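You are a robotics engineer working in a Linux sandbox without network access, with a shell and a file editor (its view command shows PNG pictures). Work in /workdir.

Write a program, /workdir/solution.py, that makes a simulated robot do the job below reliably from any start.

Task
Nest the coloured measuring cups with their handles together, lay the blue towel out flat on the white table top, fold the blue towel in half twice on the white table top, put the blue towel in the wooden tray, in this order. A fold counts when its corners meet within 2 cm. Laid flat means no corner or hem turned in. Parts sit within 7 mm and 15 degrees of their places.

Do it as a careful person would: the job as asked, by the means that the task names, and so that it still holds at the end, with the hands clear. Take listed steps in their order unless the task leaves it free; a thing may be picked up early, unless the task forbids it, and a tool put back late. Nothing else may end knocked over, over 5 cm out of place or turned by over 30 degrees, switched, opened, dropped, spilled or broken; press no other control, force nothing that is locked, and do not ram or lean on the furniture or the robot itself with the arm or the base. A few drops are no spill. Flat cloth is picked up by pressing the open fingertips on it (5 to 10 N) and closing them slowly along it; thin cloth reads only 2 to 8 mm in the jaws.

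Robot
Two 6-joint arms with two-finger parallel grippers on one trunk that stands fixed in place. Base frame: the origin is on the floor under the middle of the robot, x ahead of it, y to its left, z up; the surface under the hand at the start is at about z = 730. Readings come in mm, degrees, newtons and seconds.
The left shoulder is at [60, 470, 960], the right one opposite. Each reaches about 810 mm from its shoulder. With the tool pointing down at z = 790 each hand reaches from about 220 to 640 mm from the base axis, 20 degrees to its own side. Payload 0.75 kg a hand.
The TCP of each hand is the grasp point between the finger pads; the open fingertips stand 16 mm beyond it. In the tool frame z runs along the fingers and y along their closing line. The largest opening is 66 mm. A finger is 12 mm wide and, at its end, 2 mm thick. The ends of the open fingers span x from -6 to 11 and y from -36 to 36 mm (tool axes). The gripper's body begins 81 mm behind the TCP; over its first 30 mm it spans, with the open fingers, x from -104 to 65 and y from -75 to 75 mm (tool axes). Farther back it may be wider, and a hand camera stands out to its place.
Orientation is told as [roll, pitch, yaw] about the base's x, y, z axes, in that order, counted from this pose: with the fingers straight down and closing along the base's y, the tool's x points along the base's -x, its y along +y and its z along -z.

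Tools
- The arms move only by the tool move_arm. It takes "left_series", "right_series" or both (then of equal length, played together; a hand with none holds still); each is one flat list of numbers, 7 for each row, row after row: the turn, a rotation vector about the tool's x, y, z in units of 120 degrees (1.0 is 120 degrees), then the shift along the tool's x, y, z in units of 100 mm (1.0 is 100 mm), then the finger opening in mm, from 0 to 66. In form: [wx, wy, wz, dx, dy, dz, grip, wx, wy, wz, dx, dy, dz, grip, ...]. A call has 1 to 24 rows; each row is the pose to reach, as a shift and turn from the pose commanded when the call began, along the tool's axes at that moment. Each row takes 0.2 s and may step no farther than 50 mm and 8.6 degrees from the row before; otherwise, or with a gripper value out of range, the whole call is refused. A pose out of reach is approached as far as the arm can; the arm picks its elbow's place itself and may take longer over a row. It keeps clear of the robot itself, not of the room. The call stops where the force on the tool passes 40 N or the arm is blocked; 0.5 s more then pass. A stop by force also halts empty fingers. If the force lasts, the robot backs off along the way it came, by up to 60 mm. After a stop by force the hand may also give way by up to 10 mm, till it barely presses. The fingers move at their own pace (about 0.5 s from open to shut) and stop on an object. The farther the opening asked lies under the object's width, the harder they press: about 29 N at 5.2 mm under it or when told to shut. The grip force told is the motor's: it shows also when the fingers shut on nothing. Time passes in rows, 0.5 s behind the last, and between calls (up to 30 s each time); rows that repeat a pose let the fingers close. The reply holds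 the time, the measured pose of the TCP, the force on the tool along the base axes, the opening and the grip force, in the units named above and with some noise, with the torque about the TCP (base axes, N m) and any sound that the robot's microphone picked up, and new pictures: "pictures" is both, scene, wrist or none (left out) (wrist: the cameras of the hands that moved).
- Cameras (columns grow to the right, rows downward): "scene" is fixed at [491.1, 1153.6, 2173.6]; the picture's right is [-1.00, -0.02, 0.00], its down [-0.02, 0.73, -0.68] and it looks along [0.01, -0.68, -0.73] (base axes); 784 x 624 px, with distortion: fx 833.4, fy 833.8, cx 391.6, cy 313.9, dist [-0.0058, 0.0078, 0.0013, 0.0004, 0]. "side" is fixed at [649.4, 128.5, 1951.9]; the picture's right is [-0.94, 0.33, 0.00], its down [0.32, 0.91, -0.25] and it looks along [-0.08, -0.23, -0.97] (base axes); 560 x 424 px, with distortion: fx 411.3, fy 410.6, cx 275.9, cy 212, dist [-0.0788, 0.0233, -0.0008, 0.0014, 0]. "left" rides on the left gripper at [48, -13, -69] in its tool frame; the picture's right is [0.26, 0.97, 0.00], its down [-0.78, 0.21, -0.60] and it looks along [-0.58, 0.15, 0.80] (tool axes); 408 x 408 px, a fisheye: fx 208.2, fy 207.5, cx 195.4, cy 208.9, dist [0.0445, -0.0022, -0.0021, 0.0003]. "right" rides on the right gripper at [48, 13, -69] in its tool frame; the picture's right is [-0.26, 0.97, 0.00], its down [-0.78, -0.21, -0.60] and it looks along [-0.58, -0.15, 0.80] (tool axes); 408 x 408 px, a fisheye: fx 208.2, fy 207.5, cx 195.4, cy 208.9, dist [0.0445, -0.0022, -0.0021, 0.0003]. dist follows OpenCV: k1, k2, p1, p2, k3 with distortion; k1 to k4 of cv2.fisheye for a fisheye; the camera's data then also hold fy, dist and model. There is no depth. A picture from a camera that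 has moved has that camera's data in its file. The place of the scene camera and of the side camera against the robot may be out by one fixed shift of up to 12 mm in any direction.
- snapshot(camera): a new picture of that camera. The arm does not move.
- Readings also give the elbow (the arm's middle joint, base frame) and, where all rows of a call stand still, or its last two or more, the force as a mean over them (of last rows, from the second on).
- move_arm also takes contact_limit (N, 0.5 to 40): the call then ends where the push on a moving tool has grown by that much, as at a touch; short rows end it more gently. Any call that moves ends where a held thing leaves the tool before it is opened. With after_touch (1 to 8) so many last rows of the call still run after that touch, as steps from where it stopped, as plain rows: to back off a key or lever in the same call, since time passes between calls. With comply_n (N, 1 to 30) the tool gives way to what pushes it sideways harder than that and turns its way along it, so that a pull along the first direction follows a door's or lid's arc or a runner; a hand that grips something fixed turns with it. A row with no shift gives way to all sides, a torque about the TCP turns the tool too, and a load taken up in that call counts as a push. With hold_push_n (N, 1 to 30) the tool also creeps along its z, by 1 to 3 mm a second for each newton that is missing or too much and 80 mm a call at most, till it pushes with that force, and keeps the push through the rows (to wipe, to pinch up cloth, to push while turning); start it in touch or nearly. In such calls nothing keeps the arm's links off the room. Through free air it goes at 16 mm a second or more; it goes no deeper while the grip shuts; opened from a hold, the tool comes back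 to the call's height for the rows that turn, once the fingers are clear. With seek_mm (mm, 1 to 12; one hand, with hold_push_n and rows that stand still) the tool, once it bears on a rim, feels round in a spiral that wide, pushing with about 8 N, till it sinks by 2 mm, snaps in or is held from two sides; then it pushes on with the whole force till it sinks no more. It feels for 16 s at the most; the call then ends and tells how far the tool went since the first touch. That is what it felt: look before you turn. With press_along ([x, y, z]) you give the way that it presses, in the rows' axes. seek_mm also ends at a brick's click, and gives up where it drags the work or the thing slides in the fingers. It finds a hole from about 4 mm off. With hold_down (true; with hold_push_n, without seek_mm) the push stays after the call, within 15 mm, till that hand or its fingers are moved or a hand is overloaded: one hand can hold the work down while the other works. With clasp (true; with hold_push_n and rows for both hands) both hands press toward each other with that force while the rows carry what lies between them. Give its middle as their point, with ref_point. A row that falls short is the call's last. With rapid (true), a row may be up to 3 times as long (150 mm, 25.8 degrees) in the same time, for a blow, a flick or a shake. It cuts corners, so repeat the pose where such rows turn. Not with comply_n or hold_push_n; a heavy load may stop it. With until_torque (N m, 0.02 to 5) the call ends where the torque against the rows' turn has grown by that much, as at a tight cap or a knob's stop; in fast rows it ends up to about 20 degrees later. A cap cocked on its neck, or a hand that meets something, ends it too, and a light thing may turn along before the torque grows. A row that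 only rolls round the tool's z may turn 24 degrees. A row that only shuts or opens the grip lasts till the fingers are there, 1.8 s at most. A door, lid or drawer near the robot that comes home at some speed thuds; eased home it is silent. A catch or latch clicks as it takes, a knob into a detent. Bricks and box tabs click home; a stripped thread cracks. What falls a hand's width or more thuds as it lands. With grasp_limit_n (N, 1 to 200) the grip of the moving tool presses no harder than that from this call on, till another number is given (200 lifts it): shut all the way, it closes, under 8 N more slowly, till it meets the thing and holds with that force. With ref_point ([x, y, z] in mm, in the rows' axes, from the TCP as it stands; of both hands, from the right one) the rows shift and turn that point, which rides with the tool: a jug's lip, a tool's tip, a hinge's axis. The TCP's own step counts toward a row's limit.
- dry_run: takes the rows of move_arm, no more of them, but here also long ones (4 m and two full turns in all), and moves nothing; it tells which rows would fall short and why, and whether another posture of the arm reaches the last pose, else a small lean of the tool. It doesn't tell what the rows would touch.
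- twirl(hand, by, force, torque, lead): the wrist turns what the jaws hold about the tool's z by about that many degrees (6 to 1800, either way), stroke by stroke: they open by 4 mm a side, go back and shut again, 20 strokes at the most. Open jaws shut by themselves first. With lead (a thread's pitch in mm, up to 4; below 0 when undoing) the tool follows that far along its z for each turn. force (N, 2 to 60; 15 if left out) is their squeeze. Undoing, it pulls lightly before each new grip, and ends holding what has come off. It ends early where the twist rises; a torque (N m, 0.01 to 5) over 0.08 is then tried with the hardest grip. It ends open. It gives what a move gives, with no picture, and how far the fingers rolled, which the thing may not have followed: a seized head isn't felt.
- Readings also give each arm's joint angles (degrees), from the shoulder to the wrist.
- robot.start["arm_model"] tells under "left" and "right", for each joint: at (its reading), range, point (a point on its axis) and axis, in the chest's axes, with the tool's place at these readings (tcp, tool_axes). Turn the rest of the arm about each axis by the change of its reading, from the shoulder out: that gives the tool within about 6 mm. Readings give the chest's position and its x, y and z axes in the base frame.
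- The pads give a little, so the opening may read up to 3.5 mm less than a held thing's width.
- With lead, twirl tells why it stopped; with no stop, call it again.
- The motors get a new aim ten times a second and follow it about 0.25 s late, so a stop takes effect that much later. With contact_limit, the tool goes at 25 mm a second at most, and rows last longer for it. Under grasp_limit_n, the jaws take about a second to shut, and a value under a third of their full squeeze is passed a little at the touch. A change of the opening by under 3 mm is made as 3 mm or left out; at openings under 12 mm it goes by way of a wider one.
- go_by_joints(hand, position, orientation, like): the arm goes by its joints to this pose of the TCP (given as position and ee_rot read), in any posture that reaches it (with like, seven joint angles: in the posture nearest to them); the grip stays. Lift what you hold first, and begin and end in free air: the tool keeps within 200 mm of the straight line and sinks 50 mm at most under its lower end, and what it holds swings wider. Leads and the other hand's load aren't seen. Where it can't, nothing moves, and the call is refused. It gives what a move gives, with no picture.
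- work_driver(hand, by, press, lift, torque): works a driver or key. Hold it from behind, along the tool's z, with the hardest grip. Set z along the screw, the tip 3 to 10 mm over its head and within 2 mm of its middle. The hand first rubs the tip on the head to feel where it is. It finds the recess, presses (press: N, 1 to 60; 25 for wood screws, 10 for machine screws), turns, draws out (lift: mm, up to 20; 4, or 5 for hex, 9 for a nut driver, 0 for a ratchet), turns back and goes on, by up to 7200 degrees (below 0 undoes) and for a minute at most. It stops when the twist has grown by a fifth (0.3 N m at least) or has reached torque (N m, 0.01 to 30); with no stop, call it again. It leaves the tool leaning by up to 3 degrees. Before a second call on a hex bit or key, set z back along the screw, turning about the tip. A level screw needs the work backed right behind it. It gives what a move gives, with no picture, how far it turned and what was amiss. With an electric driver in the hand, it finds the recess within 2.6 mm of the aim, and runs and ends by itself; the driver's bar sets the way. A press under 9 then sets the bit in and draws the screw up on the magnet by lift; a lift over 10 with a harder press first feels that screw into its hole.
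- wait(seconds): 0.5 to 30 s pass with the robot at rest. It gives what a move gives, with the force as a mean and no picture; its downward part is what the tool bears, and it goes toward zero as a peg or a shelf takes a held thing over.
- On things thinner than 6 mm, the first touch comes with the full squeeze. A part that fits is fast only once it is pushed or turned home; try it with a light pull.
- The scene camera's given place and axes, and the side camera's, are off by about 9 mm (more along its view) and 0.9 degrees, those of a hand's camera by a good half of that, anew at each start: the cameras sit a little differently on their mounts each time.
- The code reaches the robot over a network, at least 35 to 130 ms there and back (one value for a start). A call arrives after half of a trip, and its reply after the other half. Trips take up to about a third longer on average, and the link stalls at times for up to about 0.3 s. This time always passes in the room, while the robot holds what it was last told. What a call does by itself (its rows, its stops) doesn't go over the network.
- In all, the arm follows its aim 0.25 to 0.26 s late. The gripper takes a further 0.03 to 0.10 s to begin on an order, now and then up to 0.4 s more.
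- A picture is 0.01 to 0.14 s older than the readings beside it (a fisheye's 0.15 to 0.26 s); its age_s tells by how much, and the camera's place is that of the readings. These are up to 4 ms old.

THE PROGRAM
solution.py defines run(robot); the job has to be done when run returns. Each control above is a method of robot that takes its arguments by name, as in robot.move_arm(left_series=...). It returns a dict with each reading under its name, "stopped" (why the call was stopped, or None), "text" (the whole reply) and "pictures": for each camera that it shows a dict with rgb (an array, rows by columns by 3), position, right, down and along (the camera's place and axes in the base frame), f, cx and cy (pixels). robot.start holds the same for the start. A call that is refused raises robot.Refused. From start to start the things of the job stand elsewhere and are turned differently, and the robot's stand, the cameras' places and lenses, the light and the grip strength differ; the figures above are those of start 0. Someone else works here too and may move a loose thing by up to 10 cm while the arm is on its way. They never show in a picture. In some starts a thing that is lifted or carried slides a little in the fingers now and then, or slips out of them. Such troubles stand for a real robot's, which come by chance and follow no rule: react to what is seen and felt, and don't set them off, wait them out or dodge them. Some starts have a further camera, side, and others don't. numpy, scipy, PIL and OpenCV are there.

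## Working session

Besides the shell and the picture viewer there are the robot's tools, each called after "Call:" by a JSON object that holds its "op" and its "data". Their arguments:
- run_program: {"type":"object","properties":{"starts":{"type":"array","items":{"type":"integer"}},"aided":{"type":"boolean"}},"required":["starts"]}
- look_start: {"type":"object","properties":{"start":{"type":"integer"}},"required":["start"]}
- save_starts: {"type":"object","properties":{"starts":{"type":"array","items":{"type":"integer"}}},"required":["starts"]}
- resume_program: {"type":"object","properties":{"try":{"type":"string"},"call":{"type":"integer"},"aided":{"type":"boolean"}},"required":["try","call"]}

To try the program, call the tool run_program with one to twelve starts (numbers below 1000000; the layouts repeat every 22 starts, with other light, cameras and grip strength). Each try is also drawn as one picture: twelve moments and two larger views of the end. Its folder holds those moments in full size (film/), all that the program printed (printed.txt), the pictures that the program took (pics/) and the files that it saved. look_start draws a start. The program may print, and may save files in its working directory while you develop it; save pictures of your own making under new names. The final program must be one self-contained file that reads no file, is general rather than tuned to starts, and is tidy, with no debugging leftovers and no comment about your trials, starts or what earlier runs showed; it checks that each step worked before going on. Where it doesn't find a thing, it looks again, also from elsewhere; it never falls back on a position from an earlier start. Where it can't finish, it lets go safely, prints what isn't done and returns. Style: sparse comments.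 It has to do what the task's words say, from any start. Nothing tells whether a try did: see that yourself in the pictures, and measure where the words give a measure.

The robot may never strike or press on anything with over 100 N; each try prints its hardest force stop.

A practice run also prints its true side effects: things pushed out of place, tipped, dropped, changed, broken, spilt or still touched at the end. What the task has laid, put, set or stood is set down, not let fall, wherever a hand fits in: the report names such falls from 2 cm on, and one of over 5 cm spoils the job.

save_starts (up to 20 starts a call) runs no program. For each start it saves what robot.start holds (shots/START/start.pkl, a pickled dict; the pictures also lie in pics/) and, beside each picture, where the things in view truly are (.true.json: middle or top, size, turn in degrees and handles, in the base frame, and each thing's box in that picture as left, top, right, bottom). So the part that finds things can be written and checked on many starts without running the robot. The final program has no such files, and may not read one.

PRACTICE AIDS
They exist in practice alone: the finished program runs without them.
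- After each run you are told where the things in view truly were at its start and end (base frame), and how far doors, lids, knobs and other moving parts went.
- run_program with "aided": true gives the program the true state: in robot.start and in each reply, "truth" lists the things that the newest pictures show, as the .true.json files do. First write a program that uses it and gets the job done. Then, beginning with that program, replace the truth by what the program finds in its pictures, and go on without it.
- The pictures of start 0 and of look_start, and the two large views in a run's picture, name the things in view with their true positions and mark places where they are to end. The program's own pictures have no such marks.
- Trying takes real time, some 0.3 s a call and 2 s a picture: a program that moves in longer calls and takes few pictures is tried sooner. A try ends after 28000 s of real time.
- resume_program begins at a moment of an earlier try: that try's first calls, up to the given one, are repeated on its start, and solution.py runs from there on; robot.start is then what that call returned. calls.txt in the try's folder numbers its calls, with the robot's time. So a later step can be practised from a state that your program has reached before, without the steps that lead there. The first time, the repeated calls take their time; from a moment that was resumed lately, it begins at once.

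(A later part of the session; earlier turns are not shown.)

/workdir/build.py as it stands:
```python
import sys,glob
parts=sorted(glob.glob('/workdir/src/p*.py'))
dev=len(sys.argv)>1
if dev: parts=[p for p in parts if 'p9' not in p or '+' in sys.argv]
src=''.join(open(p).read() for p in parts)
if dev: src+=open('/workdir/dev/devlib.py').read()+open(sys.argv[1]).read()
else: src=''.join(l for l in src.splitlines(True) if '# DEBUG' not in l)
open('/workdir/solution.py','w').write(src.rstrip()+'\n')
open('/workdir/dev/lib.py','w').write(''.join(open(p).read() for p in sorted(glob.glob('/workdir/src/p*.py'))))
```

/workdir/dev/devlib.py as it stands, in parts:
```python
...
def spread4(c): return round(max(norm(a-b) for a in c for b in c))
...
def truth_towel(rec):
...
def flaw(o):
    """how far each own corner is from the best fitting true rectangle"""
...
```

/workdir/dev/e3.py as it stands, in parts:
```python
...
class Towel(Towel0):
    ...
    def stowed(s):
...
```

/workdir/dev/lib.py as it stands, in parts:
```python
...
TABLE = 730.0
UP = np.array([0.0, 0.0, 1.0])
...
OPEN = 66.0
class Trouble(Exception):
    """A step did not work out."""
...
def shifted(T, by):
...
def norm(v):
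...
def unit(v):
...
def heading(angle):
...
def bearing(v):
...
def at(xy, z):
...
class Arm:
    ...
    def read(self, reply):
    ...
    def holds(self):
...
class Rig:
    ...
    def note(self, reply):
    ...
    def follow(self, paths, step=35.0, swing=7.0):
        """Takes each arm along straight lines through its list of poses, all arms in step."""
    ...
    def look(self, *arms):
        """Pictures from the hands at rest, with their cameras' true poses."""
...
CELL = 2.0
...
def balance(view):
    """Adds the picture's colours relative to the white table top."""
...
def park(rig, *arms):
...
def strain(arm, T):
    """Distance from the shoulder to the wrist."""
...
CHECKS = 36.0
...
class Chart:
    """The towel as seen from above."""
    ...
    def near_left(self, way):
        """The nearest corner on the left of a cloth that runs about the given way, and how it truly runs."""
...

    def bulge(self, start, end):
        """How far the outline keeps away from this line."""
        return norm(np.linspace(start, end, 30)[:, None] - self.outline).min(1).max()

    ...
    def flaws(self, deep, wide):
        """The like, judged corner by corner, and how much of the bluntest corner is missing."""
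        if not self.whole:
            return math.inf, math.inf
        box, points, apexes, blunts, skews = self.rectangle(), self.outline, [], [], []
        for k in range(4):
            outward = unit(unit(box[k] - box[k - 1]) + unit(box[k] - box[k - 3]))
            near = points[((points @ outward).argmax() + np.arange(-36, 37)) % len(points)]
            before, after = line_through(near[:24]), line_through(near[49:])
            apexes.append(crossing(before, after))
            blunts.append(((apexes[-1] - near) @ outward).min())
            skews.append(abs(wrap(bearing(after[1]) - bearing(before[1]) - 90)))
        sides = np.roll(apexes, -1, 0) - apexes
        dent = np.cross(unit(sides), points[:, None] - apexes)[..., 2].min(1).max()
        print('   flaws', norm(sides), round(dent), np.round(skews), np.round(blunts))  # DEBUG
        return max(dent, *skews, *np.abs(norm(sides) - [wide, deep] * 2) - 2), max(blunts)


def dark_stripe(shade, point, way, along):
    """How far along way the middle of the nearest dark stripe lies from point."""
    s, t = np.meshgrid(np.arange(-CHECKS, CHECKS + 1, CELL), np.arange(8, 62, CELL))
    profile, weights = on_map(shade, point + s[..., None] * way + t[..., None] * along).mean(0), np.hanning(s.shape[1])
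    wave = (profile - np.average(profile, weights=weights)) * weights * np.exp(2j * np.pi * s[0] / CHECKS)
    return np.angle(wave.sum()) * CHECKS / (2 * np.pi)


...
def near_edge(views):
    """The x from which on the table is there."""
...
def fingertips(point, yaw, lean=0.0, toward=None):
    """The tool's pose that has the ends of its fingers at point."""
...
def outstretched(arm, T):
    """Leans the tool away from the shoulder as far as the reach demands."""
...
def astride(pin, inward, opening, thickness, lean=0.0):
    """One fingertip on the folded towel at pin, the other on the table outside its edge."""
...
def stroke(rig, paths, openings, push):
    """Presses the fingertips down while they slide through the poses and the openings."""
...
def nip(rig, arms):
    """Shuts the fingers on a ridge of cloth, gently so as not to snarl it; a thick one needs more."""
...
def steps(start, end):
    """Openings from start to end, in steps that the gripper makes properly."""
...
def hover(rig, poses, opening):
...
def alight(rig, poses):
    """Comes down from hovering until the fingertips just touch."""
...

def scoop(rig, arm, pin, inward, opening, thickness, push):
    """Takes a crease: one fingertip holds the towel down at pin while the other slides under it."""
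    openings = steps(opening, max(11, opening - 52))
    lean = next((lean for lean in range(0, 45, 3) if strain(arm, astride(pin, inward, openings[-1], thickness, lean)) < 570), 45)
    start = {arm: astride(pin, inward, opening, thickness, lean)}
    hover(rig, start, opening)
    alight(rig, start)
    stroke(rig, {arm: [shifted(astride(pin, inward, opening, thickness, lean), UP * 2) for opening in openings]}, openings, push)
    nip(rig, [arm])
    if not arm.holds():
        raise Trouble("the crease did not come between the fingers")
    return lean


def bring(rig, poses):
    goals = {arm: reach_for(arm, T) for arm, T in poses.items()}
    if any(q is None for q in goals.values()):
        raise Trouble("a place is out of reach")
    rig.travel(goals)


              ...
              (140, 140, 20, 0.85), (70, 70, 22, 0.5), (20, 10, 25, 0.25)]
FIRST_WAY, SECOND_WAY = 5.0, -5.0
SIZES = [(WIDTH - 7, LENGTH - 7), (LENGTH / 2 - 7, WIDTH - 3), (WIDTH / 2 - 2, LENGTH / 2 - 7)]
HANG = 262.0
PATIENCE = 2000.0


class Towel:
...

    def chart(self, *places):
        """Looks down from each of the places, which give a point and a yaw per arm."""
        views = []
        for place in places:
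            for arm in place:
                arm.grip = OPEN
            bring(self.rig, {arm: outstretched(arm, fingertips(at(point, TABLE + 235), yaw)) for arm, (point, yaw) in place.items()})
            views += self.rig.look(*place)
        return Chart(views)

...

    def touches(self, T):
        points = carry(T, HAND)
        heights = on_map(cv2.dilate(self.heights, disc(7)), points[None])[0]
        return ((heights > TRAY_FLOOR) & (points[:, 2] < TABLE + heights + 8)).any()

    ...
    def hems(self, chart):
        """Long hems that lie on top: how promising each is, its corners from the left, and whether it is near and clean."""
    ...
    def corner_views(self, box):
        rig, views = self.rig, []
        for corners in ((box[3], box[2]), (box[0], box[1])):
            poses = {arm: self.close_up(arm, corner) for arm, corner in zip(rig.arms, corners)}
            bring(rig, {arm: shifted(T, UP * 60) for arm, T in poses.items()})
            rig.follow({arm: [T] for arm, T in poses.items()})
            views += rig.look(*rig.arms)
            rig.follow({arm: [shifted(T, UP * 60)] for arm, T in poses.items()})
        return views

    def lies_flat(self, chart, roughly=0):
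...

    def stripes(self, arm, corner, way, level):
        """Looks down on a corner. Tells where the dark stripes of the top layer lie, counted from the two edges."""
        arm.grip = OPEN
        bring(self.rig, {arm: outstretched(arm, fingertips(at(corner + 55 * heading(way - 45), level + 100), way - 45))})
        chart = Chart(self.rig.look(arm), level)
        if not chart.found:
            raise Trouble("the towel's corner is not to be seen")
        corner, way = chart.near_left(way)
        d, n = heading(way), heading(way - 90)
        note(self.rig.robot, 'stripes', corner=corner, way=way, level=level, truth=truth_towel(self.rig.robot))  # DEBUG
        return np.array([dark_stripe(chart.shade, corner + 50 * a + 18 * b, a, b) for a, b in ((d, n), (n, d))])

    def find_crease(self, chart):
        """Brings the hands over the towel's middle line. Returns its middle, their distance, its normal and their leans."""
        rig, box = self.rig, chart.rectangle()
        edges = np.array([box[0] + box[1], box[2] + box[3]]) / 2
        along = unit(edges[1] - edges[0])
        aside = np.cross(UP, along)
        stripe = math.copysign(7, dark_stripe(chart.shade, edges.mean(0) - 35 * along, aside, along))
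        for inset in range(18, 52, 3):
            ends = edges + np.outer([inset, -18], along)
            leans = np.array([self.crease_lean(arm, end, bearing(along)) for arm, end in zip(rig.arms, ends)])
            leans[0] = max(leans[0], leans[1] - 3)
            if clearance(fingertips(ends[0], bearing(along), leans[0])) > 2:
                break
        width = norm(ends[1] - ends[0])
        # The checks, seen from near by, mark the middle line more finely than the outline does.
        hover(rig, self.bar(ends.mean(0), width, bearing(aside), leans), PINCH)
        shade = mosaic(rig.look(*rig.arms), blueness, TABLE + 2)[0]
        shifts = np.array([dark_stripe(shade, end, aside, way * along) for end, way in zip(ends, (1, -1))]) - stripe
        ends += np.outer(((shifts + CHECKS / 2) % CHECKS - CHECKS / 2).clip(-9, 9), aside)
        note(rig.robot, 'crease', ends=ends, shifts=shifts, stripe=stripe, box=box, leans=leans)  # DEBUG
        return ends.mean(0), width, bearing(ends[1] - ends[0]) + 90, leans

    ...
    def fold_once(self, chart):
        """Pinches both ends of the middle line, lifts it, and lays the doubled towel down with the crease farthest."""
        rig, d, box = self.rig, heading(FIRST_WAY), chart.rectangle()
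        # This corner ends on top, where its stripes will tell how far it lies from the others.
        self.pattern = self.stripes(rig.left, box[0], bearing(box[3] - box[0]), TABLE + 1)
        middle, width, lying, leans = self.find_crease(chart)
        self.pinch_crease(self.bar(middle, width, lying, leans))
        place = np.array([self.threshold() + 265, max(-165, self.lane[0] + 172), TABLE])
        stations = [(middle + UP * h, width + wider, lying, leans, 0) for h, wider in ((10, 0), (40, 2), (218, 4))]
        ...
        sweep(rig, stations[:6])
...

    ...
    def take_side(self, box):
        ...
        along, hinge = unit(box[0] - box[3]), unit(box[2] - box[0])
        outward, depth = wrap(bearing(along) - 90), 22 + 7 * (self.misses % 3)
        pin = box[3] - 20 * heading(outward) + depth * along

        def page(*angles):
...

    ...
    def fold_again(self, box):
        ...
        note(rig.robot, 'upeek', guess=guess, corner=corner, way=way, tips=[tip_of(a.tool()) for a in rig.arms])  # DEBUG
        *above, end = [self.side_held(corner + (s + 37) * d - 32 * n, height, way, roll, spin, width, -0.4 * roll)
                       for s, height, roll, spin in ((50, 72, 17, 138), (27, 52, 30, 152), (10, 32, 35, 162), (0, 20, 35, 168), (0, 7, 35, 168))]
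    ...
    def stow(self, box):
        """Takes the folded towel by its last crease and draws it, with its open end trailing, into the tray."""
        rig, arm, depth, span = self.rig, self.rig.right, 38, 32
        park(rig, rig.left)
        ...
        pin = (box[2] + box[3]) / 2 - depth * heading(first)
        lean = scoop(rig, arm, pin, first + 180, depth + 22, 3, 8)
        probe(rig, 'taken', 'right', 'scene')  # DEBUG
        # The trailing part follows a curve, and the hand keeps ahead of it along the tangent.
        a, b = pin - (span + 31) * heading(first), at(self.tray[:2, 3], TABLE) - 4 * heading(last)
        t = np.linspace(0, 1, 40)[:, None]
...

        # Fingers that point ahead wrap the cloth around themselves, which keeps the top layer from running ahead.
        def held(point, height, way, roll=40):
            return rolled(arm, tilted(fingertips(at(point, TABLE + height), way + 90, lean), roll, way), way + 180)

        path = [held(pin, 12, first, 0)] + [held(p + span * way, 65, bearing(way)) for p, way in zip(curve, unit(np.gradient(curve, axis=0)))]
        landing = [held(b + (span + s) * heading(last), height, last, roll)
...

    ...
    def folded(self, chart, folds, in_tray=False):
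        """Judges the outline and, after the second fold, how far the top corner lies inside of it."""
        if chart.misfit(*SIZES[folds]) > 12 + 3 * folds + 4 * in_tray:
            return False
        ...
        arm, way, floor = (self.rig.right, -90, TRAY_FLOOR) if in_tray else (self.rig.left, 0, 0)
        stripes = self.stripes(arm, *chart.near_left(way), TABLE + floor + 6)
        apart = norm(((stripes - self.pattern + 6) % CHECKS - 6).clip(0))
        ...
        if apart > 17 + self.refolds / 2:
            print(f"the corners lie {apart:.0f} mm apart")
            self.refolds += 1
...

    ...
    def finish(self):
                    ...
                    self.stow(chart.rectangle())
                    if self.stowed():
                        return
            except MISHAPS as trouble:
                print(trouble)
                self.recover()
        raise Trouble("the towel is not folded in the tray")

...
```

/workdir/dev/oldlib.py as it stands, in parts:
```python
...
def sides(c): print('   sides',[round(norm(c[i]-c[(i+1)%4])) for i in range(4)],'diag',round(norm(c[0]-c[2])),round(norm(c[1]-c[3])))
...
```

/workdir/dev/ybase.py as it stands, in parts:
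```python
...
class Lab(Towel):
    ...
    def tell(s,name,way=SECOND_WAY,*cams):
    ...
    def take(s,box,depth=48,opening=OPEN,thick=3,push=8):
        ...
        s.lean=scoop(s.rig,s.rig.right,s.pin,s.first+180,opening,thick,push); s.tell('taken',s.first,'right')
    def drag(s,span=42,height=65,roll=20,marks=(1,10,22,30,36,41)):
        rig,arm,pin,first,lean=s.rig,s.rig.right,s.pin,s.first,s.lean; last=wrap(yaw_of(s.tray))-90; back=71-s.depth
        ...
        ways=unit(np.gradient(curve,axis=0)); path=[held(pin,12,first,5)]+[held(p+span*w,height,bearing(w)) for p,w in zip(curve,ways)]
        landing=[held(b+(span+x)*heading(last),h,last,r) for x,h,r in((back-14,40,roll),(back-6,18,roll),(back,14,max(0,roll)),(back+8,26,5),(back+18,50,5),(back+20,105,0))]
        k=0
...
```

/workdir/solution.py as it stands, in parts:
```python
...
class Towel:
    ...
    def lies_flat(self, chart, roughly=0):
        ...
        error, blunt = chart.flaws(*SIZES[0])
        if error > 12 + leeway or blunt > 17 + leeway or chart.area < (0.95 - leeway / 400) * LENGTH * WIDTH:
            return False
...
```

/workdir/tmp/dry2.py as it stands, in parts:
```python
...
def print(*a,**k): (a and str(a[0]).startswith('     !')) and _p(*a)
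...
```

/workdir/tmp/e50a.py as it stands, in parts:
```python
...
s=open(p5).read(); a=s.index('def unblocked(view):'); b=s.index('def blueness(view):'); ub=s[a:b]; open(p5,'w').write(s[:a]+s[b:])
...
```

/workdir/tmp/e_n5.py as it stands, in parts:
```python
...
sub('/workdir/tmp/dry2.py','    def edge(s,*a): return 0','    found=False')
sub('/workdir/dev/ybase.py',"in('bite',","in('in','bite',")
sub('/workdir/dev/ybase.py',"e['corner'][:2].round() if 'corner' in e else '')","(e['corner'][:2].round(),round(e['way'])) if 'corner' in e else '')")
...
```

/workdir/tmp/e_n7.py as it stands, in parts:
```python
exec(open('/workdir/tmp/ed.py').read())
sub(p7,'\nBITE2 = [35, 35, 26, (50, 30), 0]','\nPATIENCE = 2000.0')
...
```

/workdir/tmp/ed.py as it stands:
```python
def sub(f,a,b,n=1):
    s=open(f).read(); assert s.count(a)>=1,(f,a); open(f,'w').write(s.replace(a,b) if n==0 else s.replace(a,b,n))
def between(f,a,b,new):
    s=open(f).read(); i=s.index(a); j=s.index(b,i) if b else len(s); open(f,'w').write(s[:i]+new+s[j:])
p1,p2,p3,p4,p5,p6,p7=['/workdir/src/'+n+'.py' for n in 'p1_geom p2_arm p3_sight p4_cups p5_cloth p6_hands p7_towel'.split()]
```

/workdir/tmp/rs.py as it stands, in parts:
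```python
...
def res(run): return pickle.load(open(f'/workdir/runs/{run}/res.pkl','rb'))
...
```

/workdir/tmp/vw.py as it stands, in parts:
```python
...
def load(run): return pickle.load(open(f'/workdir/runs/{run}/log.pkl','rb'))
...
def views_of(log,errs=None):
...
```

View /workdir/tmp/m.png

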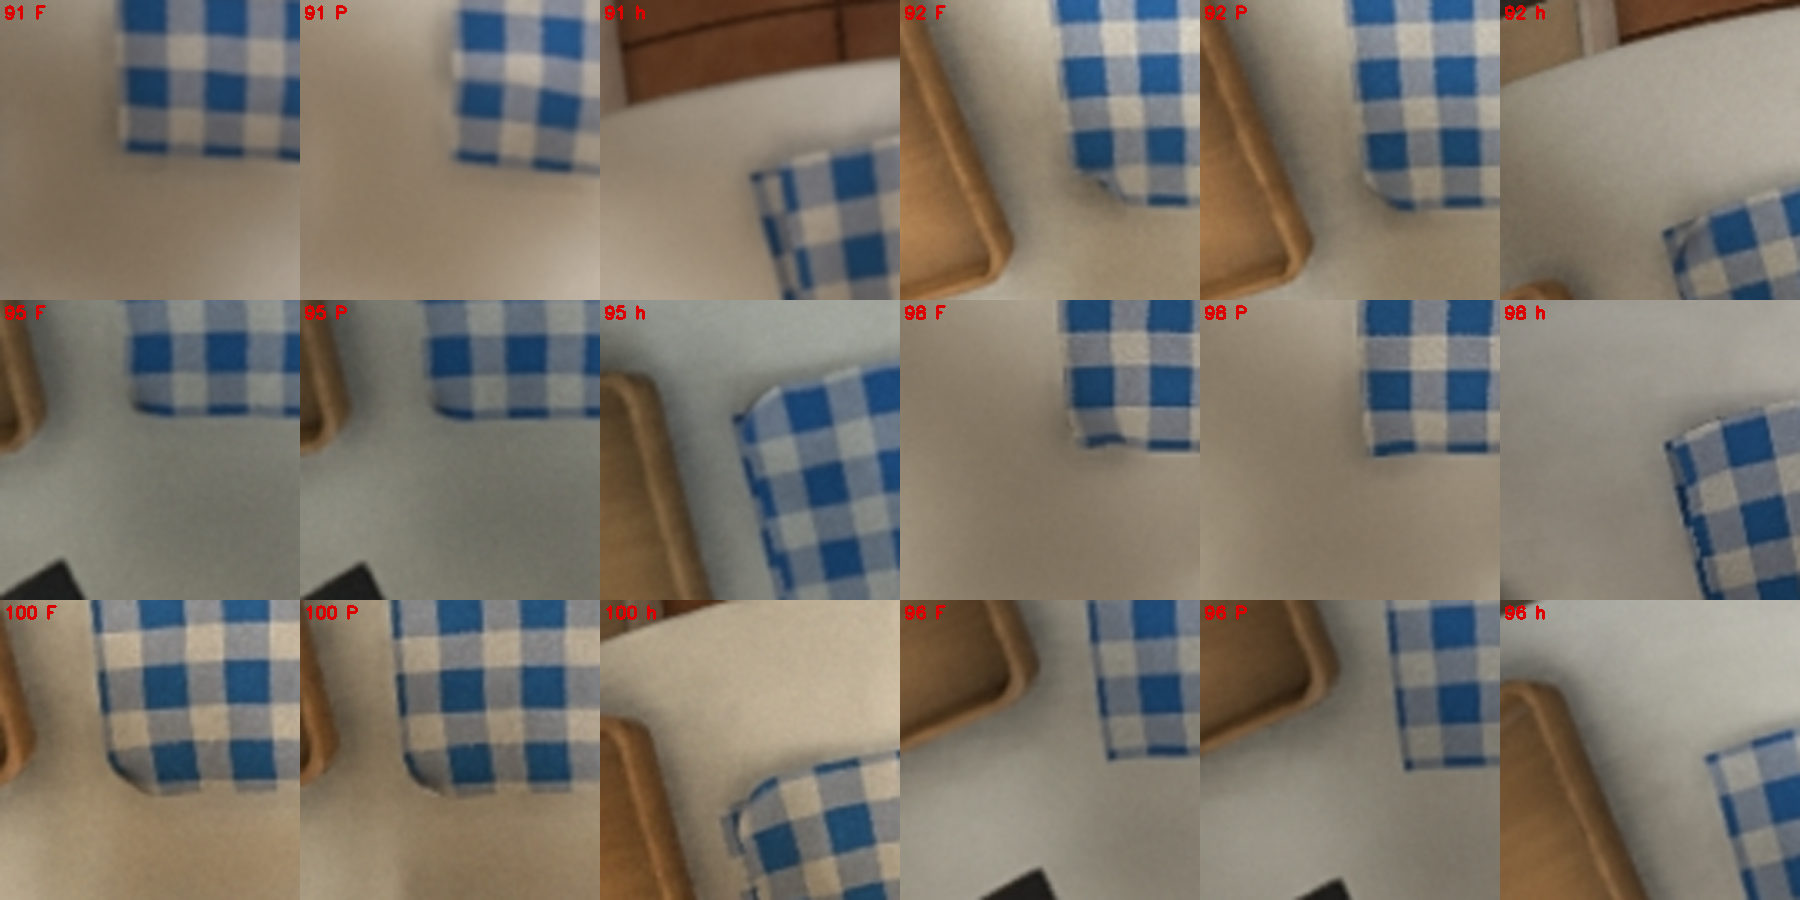

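```bash
cd /workdir; cp -r src src_N1; python3 - <<'E'
exec(open('/workdir/tmp/ed.py').read())
sub(p5,'''    def bulge(self, start, end):''','''    def stripes(self, way):
        """Where the dark stripes of the top layer lie, counted from the two edges of the near left corner."""
        corner, way = self.near_left(way)
        d, n = heading(way), heading(way - 90)
        return np.array([dark_stripe(self.shade, corner + 50 * a + 18 * b, a, b) for a, b in ((d, n), (n, d))])

    def inset(self, way, pattern):
        """How far the top layer's corner lies inside of the others, given its stripes when it lay alone."""
        shift = (self.stripes(way) - pattern + 6) % CHECKS - 6
        corner, way = self.near_left(way)
        d, n = heading(way), heading(way - 90)
        outer, inner = (dark_stripe(self.shade, corner + 42 * n + (shift[0] + s) * d, n, d, 24) for s in (-5, 19))
        # Checks that are out of line belong to a lower layer, so the top one begins a whole check farther in.
        if abs((outer - inner + CHECKS / 2) % CHECKS - CHECKS / 2) > 4.5:
            shift[0] += CHECKS
        print('   inset', shift, outer, inner)  # DEBUG
        return norm(shift.clip(0))

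    def bulge(self, start, end):''')
sub(p5,'def dark_stripe(shade, point, way, along):','def dark_stripe(shade, point, way, along, length=54):')
sub(p5,'np.arange(-CHECKS, CHECKS + 1, CELL), np.arange(8, 62, CELL))','np.arange(-CHECKS, CHECKS + 1, CELL), np.arange(8, 8 + length, CELL))')
sub(p5,'''        dent = np.cross(unit(sides), points[:, None] - apexes)[..., 2].min(1).max()
''','''        hems = points[norm(points[:, None] - apexes).min(1) > 36]
        dent = np.cross(unit(sides), hems[:, None] - apexes)[..., 2].min(1).max(initial=0)
''')
between(p7,'    def stripes(self, arm, corner, way, level):','    def find_crease(','''    def corner_chart(self, arm, corner, way, level):
        """Looks down on the near left corner of a cloth that runs the given way."""
        arm.grip = OPEN
        bring(self.rig, {arm: outstretched(arm, fingertips(at(corner + 55 * heading(way - 45), level + 100), way - 45))})
        chart = Chart(self.rig.look(arm), level)
        if not chart.found:
            raise Trouble("the towel's corner is not to be seen")
        return chart

''')
sub(p7,'''        self.pattern = self.stripes(rig.left, box[0], bearing(box[3] - box[0]), TABLE + 1)
''','''        way = bearing(box[3] - box[0])
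        self.pattern = self.corner_chart(rig.left, box[0], way, TABLE + 1).stripes(way)
''')
between(p7,'        stripes = self.stripes(arm, *chart.near_left(way)','            print(f"the corners lie','''        corner, way = chart.near_left(way)
        apart = self.corner_chart(arm, corner, way, TABLE + floor + 6).inset(way, self.pattern)
        note(self.rig.robot, 'apart', apart=apart, pattern=self.pattern, tray=in_tray, truth=truth_towel(self.rig.robot)); self.apart = apart  # DEBUG
        if apart > MEET + self.refolds / 2:
''')
sub(p7,'12 + 3 * folds + 4 * in_tray','12 + 3 * folds + 12 * in_tray')
sub(p7,'HANG = 262.0\n','HANG = 262.0\nMEET = 16.5\n')
sub(p7,'math.copysign(7, dark_stripe','math.copysign(8, dark_stripe')
sub(p7,'''CHECKS / 2).clip(-9, 9), aside)''','''CHECKS / 2).clip(-9, 9) + CREASE_ASIDE, aside)''')
sub(p7,'FIRST_WAY, SECOND_WAY = 5.0, -5.0\n','''FIRST_WAY, SECOND_WAY = 5.0, -5.0
# The first crease is set a little aslant, since the second fold and the stowing draw the top layer inward.
CREASE_ASIDE = -1.0, -5.0
''')
sub(p7,'corner + (s + 37) * d - 32 * n','corner + (s + 34) * d - 32 * n')
between(p7,'    def chart(self, *places):','    def touches(self, T):','''    def overlook(self, place):
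        """Takes the hands high above a place, which gives a point and a yaw per arm."""
        for arm in place:
            arm.grip = OPEN
        bring(self.rig, {arm: outstretched(arm, fingertips(at(point, TABLE + 235), yaw)) for arm, (point, yaw) in place.items()})

    def chart(self, *places):
        views = []
        for place in places:
            self.overlook(place)
            views += self.rig.look(*place)
        return Chart(views)

    def lookouts(self):
        return [{arm: ((x, self.middle + 15 + side * aside), -10 * side) for arm, side in self.sides.items()}
                for x, aside in ((335, 150), (490, 170))]

    def scan(self):
        chart = self.chart(*self.lookouts())
        self.near = near_edge(chart.views) if self.near is None else self.near
        return chart

''')
sub(p7,'''            rig.follow({arm: [shifted(T, UP * 60)] for arm, T in poses.items()})
        return views''','''            rig.follow({arm: [shifted(T, UP * 60)] for arm, T in poses.items()})
        self.overlook(self.lookouts()[-1])
        return views''')
f='/workdir/dev/ybase.py'
sub(f,"landing=[held(b+(span+x)*heading(last)","landing=[held(b+(34+x)*heading(last)")
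sub(f,"    def drag(s,","""    def take2(s,box,depth,opening,slide,push=8):
        rig,arm=s.rig,s.rig.right; park(rig,rig.left); s.first=bearing(box[3]-box[2])-90; s.pin=pin=(box[2]+box[3])/2-depth*heading(s.first); s.depth=depth; inward=s.first+180
        op=steps(opening,max(11,opening-52)); s.lean=lean=next((l for l in range(0,45,3) if strain(arm,astride(pin,inward,op[-1],3,l))<570),45)
        st={arm:astride(pin,inward,opening,3,lean)}; hover(rig,st,opening); alight(rig,st)
        stroke(rig,{arm:[shifted(astride(pin+slide*(k+1)/len(op)*heading(inward),inward,o,3,lean),UP*2) for k,o in enumerate(op)]},op,push); nip(rig,[arm]); s.pin=pin+slide*heading(inward); s.tell('taken',s.first,'right')
    def drag(s,""")
E
cat > tmp/q/33.todo <<'E'
# 080_start79 618
box=np.array([[297,9,730],[280,-206,730],[417,-218,730],[452,-2,730.]]); T.take(box,38,60);  T.drag(span=20,height=92,roll=-38,marks=(1,30,41))
E
cat > tmp/q/34.todo <<'E'
# 080_start79 618
box=np.array([[297,9,730],[280,-206,730],[417,-218,730],[452,-2,730.]]); T.take2(box,34,58,12);  T.drag(span=40,height=48,roll=-45,marks=(1,30,41))
E
python3 build.py dev/ybase.py
```

```text
(no output)
```

Call:
{"op": "resume_program", "data": {"try": "080_start79", "call": 618, "aided": true}}

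```text
start 79: the program ran to its end; ended at 936 s after 29 calls; force stops 0; side effects: none; picture: runs/089_start79/film.png
truly, at the start (base frame, mm): plastic measure middle [592.0, 70.0, 753.0], turned -2.0 degrees; plastic measure middle [699.0, -116.0, 753.0], turned 9.0 degrees; plastic measure middle [354.0, 179.0, 753.0], turned 149.0 degrees; plastic measure middle [392.0, -23.0, 752.0], turned 179.0 degrees; plastic measure middle [676.0, 208.0, 752.0], turned -34.0 degrees; plastic measure middle [356.0, -131.0, 752.0], turned -90.0 degrees; plastic measure middle [278.0, 30.0, 751.0], turned -97.0 degrees; blue towel middle [505.0, -273.0, 758.0], its own corners [[544.0, -275.0, 731.0], [477.0, -399.0, 731.0], [553.0, -315.0, 731.0], [487.0, -143.0, 731.0]], 18% lying open; white table top top [595.0, -240.0, 730.0], turned 90.0 degrees; wooden tray top [458.0, -545.0, 736.0], turned -89.0 degrees; wooden tray middle [458.0, -545.0, 745.0], turned -89.0 degrees
truly, at the end (base frame, mm): plastic measure middle [436.0, 179.0, 753.0], turned 1.0 degrees; plastic measure middle [437.0, 176.0, 757.0], turned 2.0 degrees; plastic measure middle [436.0, 174.0, 761.0], turned 1.0 degrees; plastic measure middle [435.0, 176.0, 764.0], turned 2.0 degrees; plastic measure middle [434.0, 175.0, 768.0], turned 1.0 degrees; plastic measure middle [435.0, 176.0, 771.0], turned -2.0 degrees; plastic measure middle [437.0, 178.0, 775.0], turned 1.0 degrees; blue towel middle [459.0, -554.0, 742.0], its own corners [[563.0, -498.0, 743.0], [560.0, -481.0, 740.0], [558.0, -480.0, 739.0], [556.0, -476.0, 738.0]], 25% lying open; white table top top [595.0, -240.0, 730.0], turned 90.0 degrees; wooden tray top [458.0, -545.0, 736.0], turned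 -89.0 degrees; wooden tray middle [458.0, -545.0, 745.0], turned -89.0 degrees
taken    631  15 [[0, 0, 1], [-10, -1, 2], [-8, -1, 4], [3, -2, 8]] at [321.  14.] [65.9, 10.0] top 759.0
drag1    635  12 [[0, 0, 2], [-4, -3, 3], [-3, -3, 4], [7, -3, 6]] at [332.  14.] [65.9, 3.3] top 835.0
drag30   638  13 [[0, 0, 2], [-3, -3, 3], [-1, -2, 4], [9, -1, 6]] at [ 544. -340.] [65.9, 3.3] top 833.0
drag41   640  18 [[0, 0, 7], [3, -4, 9], [4, -3, 10], [17, -2, 12]] at [ 558. -476.] [65.9, 3.3] top 834.0
landed   642  18 [[0, 0, 7], [3, 0, 9], [4, 1, 10], [16, 5, 13]] at [ 554. -480.] [65.9, 3.3] top 766.0
free     647  24 [[0, 0, 8], [4, 2, 9], [5, 4, 10], [22, 7, 13]] at [ 553. -482.] [65.9, 20.4] top 768.0
clock 1016 1116
```

Call:
{"op": "resume_program", "data": {"try": "080_start79", "call": 618, "aided": true}}

```text
start 79: the program ran to its end; ended at 939 s after 28 calls; force stops 0; side effects: none; picture: runs/090_start79/film.png
truly, at the start (base frame, mm): plastic measure middle [592.0, 70.0, 753.0], turned -2.0 degrees; plastic measure middle [699.0, -116.0, 753.0], turned 9.0 degrees; plastic measure middle [354.0, 179.0, 753.0], turned 149.0 degrees; plastic measure middle [392.0, -23.0, 752.0], turned 179.0 degrees; plastic measure middle [676.0, 208.0, 752.0], turned -34.0 degrees; plastic measure middle [356.0, -131.0, 752.0], turned -90.0 degrees; plastic measure middle [278.0, 30.0, 751.0], turned -97.0 degrees; blue towel middle [505.0, -273.0, 758.0], its own corners [[544.0, -275.0, 731.0], [477.0, -399.0, 731.0], [553.0, -315.0, 731.0], [487.0, -143.0, 731.0]], 18% lying open; white table top top [595.0, -240.0, 730.0], turned 90.0 degrees; wooden tray top [458.0, -545.0, 736.0], turned -89.0 degrees; wooden tray middle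 [458.0, -545.0, 745.0], turned -89.0 degrees
truly, at the end (base frame, mm): plastic measure middle [436.0, 179.0, 753.0], turned 1.0 degrees; plastic measure middle [437.0, 176.0, 757.0], turned 2.0 degrees; plastic measure middle [436.0, 174.0, 761.0], turned 1.0 degrees; plastic measure middle [435.0, 176.0, 764.0], turned 2.0 degrees; plastic measure middle [434.0, 175.0, 768.0], turned 1.0 degrees; plastic measure middle [435.0, 176.0, 771.0], turned -2.0 degrees; plastic measure middle [437.0, 178.0, 775.0], turned 1.0 degrees; blue towel middle [462.0, -554.0, 740.0], its own corners [[563.0, -494.0, 742.0], [559.0, -476.0, 740.0], [557.0, -476.0, 739.0], [559.0, -476.0, 737.0]], 26% lying open; white table top top [595.0, -240.0, 730.0], turned 90.0 degrees; wooden tray top [458.0, -545.0, 736.0], turned -89.0 degrees; wooden tray middle [458.0, -545.0, 745.0], turned -89.0 degrees
taken    630  15 [[0, 0, 1], [-11, -1, 2], [-9, -1, 4], [3, -2, 7]] at [307.  20.] [65.9, 5.9] top 752.0
drag1    634  14 [[0, 0, 1], [-8, -1, 3], [-7, -2, 4], [6, -2, 8]] at [306.  21.] [65.9, 3.3] top 793.0
drag30   637  17 [[0, 0, 2], [-7, -1, 3], [-6, -2, 4], [8, -4, 8]] at [ 536. -320.] [65.9, 3.3] top 790.0
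drag41   639  23 [[0, 0, 7], [0, -1, 9], [0, 0, 11], [22, 3, 14]] at [ 557. -468.] [65.9, 3.3] top 790.0
landed   641  19 [[0, 0, 7], [0, -2, 9], [0, 0, 10], [18, 3, 13]] at [ 556. -482.] [65.9, 3.3] top 764.0
free     646  19 [[0, 0, 7], [0, -2, 9], [0, 0, 10], [18, 4, 12]] at [ 556. -482.] [65.9, 20.4] top 761.0
clock 1155 1251
```

```bash
cd /workdir; python3 - <<'E'
exec(open('/workdir/tmp/ed.py').read())
between(p6,'def scoop(rig, arm, pin','def bring(rig','''def scoop(rig, arm, pin, inward, opening, thickness, push, ahead=0.0):
    """Takes a crease: one fingertip holds the towel down at pin while the other slides under it.

    The arm yields to the friction of the sliding finger; aiming ahead by as much keeps the pin in its place.
    """
    openings = steps(opening, max(11, opening - 52))
    pins = np.linspace(pin, pin + ahead * heading(inward), len(openings) + 1)[1:]
    lean = next((lean for lean in range(0, 45, 3) if strain(arm, astride(pin, inward, openings[-1], thickness, lean)) < 570), 45)
    start = {arm: astride(pin, inward, opening, thickness, lean)}
    hover(rig, start, opening)
    alight(rig, start)
    path = [shifted(astride(pin, inward, opening, thickness, lean), UP * 2) for pin, opening in zip(pins, openings)]
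    stroke(rig, {arm: path}, openings, push)
    nip(rig, [arm])
    if not arm.holds():
        raise Trouble("the crease did not come between the fingers")
    return lean


''')
sub(p7,"self.rig, self.rig.right, 38, 32","self.rig, self.rig.right, 35, 37")
sub(p7,'''        lean = scoop(rig, arm, pin, first + 180, depth + 22, 3, 8)
''','''        lean = scoop(rig, arm, pin, first + 180, depth + 24, 3, 8, 12)
        pin -= 12 * heading(first)
''')
sub(p7,"at(self.tray[:2, 3], TABLE) - 4 * heading(last)","at(self.tray[:2, 3], TABLE) - 11 * heading(last)")
sub(p7,"def held(point, height, way, roll=40):","def held(point, height, way, roll=42):")
sub(p7,"held(p + span * way, 65, bearing(way))","held(p + span * way, 56, bearing(way))")
sub(p7,"22 + 7 * (self.misses % 3)","24 + 6 * (self.misses % 3)")
sub(p7,'''                    if self.stowed():
                        return
''','''                    if self.stowed():
                        return
                    if self.rig.time > PATIENCE - ROUND:
                        raise Trouble("the towel lies in the tray, but its corners do not seem to meet")
''') if 0 else None
sub(p7,'''                    if self.stowed():
                        return
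''','''                    if self.stowed():
                        return
                    if self.rig.time > PATIENCE - ROUND:
                        break
''')
sub(p7,'raise Trouble("the towel is not folded in the tray")','raise Trouble("the towel is not seen to lie well folded in the tray")')
sub(p7,"PATIENCE = 2000.0\n","PATIENCE, ROUND = 2000.0, 300.0\n")
E
python3 build.py dev/e3.py +; cat > tmp/a4.py <<'E'
exec(open('/workdir/tmp/rs.py').read())
np.set_printoptions(suppress=True,precision=1,linewidth=200)
import builtins; print=builtins.print
for s,e,a,v in pickle.load(open('tmp/st.pkl','rb')):
    if a: print(s,e['level']-730,'spread',spread4(np.array(a['truth']['own_corners'])),round(Chart([v],e['level']).inset(e['way'],a['pattern'])))
for s in (89,94,92,95,96,98,93):
    run=f'088_start{s}'; R=res(run); log=load(run); V=views_of(log)
    for e in R:
        if e['label']=='scan' and e['used']=='P':
            ch=Chart([balance(v) for v in V if v.j<=e['call']][-4:]); print(s,flaw(e['truth']),np.round(ch.flaws(*SIZES[0])))
E
python3 tmp/a4.py 2>&1 | grep -v "^   "; (timeout 100 python3 tmp/dry2.py fold1 fold2 stow 2>&1 | tail -25)
```

```text
90 6.0 spread 9 12
91 6.0 spread 15 16
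91 12.0 spread 22 24
92 6.0 spread 20 16
92 12.0 spread 15 16
95 6.0 spread 30 26
95 12.0 spread 49 53
96 6.0 spread 9 11
96 12.0 spread 39 41
98 6.0 spread 15 11
98 12.0 spread 22 17
99 6.0 spread 21 17
100 6.0 spread 33 31
100 12.0 spread 52 49
89 [3 1 0 5] [ 5. 12.]
89 [3 1 1 5] [ 6. 15.]
89 [4 1 1 3] [ 8. 15.]
89 [4 3 2 2] [10. 16.]
89 [4 4 2 1] [ 7. 13.]
89 [5 2 1 2] [ 8. 13.]
89 [5 3 3 2] [11. 12.]
94 [5 1 3 4] [ 9. 16.]
94 [5 1 4 4] [ 7. 13.]
94 [3 2 5 4] [ 8. 15.]
92 [ 1  6  3 13] [7. 6.]
95 [ 1  1  6 11] [5. 4.]
96 [ 6  1 25  3] [ 9. 14.]
96 [2 6 1 9] [9. 1.]
96 [5 1 3 2] [8. 3.]
98 [25 10  2  1] [10. 10.]
98 [1 5 6 1] [10.  4.]
93 [37  1  1  2] [15.  4.]
93 [3 5 5 1] [8. 3.]
== 255 (420, 240) (555, -499, -3) mid -98.0 site (array([440., -75., 730.]), 0)
Traceback (most recent call last):
  File "/workdir/tmp/dry2.py", line 79, in <module>
    ch.box=b; do('fold1',lambda:tw_.fold_once(ch))
              ~~^^^^^^^^^^^^^^^^^^^^^^^^^^^^^^^^^^
  File "/workdir/tmp/dry2.py", line 62, in do
    try: r=f(); out.append(f"{label}:{round(rig.t-t)}"+('' if r in (None,True) else 'NO'))
           ~^^
  File "/workdir/tmp/dry2.py", line 79, in <lambda>
    ch.box=b; do('fold1',lambda:tw_.fold_once(ch))
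                                ~~~~~~~~~~~~~^^^^
  File "<string>", line 2115, in fold_once
AttributeError: 'FC' object has no attribute 'stripes'
```

```bash
cd /workdir; python3 - <<'E'
exec(open('/workdir/tmp/ed.py').read())
sub(p7,"blunt > 17 + leeway","blunt > 20 + leeway")
E
grep -n "stripes\|class FC" -A1 tmp/dry2.py | head; sed -i 's/^class FC\(.*\):$/class FC\1:\n    def stripes(s,w): return np.zeros(2)/' tmp/dry2.py; python3 build.py dev/e3.py +; (timeout 100 python3 tmp/dry2.py fold1 fold2 stow 2>&1 | tail -25|cut -c1-220); python3 build.py; grep -n "DEBUG\|truth\|note(rig\|probe\|open(\|pickle" solution.py; python3 -m pyflakes solution.py 2>&1 | head; python3 -c "import ast;ast.parse(open('solution.py').read())"; wc -l solution.py; sed -n 1,30p solution.py
```

```text
38:class FC:
39-    mask=np.ones(MAP.shape[:2],np.uint8); corners=[]; views=[]; shade=None
--
81:    c=np.array([300,min(20,tw_.lane[1]-100),TABLE]); do('stow',lambda:bool(tw_.stripes(rig.left,c,0,736).size)); do('stow',lambda:bool(tw_.stripes(rig.right,tw_.tray[:3,3]+[106,70,0],-90,742).size)); do('stow',lambda:tw_.stow(rect(c+69*heading(SECOND_WAY)-106*heading(SECOND_WAY+90),SECOND_WAY,138,212)))
82-    _p('  ',*out); _p('   apart',{k:v for k,v in rig.close.items() if v<100},'cups',{k:v for k,v in rig.gap.items() if v<40})
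== 255 (420, 240) (555, -499, -3) mid -98.0 site (array([440., -75., 730.]), 0)
     ! fold2 left tip [311. -72. 783.] wrist [297.  79. 936.] q [59. 42. 93. 77. 19. -8.] step 22 touch False
Traceback (most recent call last):
  File "/workdir/tmp/dry2.py", line 82, in <module>
    c=np.array([300,min(20,tw_.lane[1]-100),TABLE]); do('stow',lambda:bool(tw_.stripes(rig.left,c,0,736).size)); do('stow',lambda:bool(tw_.stripes(rig.right,tw_.tray[:3,3]+[106,70,0],-90,742).size)); do('stow',lambda:tw_
                                                     ~~^^^^^^^^^^^^^^^^^^^^^^^^^^^^^^^^^^^^^^^^^^^^^^^^^^^^^^^^
  File "/workdir/tmp/dry2.py", line 63, in do
    try: r=f(); out.append(f"{label}:{round(rig.t-t)}"+('' if r in (None,True) else 'NO'))
           ~^^
  File "/workdir/tmp/dry2.py", line 82, in <lambda>
    c=np.array([300,min(20,tw_.lane[1]-100),TABLE]); do('stow',lambda:bool(tw_.stripes(rig.left,c,0,736).size)); do('stow',lambda:bool(tw_.stripes(rig.right,tw_.tray[:3,3]+[106,70,0],-90,742).size)); do('stow',lambda:tw_
                                                                           ^^^^^^^^^^^
AttributeError: 'Towel' object has no attribute 'stripes'
1967:        rig.note(rig.robot.wait(seconds=0.7))
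python3.13: No module named pyflakes
2288 solution.py
"""Nest the measuring cups, spread the towel, fold it twice and put it in the tray.

Lengths are in mm, angles in degrees, poses are 4x4 matrices in the base frame.
"""
import contextlib
import itertools
import math
import re

import cv2
import numpy as np
from scipy.ndimage import binary_fill_holes, maximum_filter1d
from scipy.spatial.transform import Rotation

TABLE = 730.0
UP = np.array([0.0, 0.0, 1.0])
DOWN = np.diag([-1.0, 1.0, -1.0])
TIP = 14.5
OPEN = 66.0


class Trouble(Exception):
    """A step did not work out."""


# An odd picture can upset a fit, which counts like any other failed step.
MISHAPS = Trouble, ValueError, IndexError, cv2.error


# ---------------------------------------------------------------- geometry
```

```bash
cd /workdir; sed -i 's/bool(tw_.stripes(\([^;]*\)).size))/bool(tw_.corner_chart(\1)))/g' tmp/dry2.py; python3 build.py dev/e3.py +; (timeout 100 python3 tmp/dry2.py fold1 fold2 stow 2>&1 | tail -25|cut -c1-200); python3 build.py; python3 - <<'E'
import symtable,builtins
src=open('/workdir/solution.py').read(); ns={}; exec(compile(src,'s','exec'),ns)
def walk(t):
    for s in t.get_symbols():
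        if s.is_global() and s.is_referenced() and s.get_name() not in ns and not hasattr(builtins,s.get_name()): print('undefined',s.get_name(),'in',t.get_name())
    for c in t.get_children(): walk(c)
walk(symtable.symtable(src,'s','exec'))
import re
for n in re.findall(r'def (\w+)',src)+re.findall(r'^([A-Z_]+) =',src,re.M):
    if len(re.findall(r'\b'+n+r'\b',src))<2: print('unused',n)
E
grep -n "self.used\|self.apart" solution.py
```

```text
     ! fold2 left tip [301. -48. 781.] wrist [287. 102. 933.] q [ 58.  39. 100.  89.  19. -20.] step 23 touch False
   fold1:35 fold2:65 stow:3 stow:6 stow:35
   apart {'tray': 31, 'scan': 53, 'fold1': 39, 'fold2': 26, 'stow': 86} cups {}
== 255 (410, 180) (458, -545, 1) mid -130.0 site (array([ 440., -110.,  730.]), -4)
     ! fold2 left tip [311. -72. 783.] wrist [297.  79. 936.] q [59. 42. 93. 77. 19. -8.] step 22 touch False
   fold1:34 fold2:64 stow:3 stow:6 stow:38
   apart {'tray': 35, 'scan': 51, 'fold1': 59, 'fold2': 18} cups {}
== 255 (520, 180) (458, -545, 1) mid -130.0 site (array([ 460., -115.,  730.]), -12)
     ! fold2 left tip [311. -72. 783.] wrist [297.  79. 936.] q [59. 42. 93. 77. 19. -8.] step 22 touch False
   fold1:34 fold2:64 stow:3 stow:6 stow:38
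   apart {'tray': 35, 'scan': 51, 'fold1': 57, 'fold2': 18} cups {}
== 155 (450, 230) (431, -489, 11) mid -89.0 site (array([420., -75., 730.]), -4)
     ! fold2 left tip [300. -72. 783.] wrist [287.  79. 935.] q [ 60.  41.  95.  80.  18. -10.] step 23 touch False
     ! stow right tip [390. -86. 760.] wrist [407. -93. 974.] q [ 47.  45.  76.   8.  59. -41.] step 14 touch False
   fold1:35 fold2:65 stow:3 stow:6 stow:36
   apart {'tray': 35, 'scan': 49, 'fold1': 44, 'fold2': 18} cups {}
== 205 (410, 280) (369, -520, 5) mid -87.0 site (array([420., -75., 730.]), -4)
     ! fold2 left tip [300. -72. 783.] wrist [287.  79. 935.] q [ 60.  41.  95.  80.  18. -10.] step 23 touch False
     ! stow right tip [390. -86. 760.] wrist [407. -93. 974.] q [ 47.  45.  76.   8.  59. -41.] step 15 touch False
   fold1:35 fold2:65 stow:3 stow:6 stow:37
   apart {'tray': 41, 'scan': 49, 'fold1': 44, 'fold2': 19} cups {}
== 205 (410, 280) (484, -560, -6) mid -90.0 site (array([420., -75., 730.]), -4)
     ! fold2 left tip [300. -72. 783.] wrist [287.  79. 935.] q [ 60.  41.  95.  80.  18. -10.] step 23 touch False
   fold1:35 fold2:65 stow:3 stow:6 stow:39
   apart {'tray': 34, 'scan': 49, 'fold1': 45, 'fold2': 18} cups {}
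undefined x in top
undefined y in top
undefined side in top
undefined angle in top
undefined z in top
```

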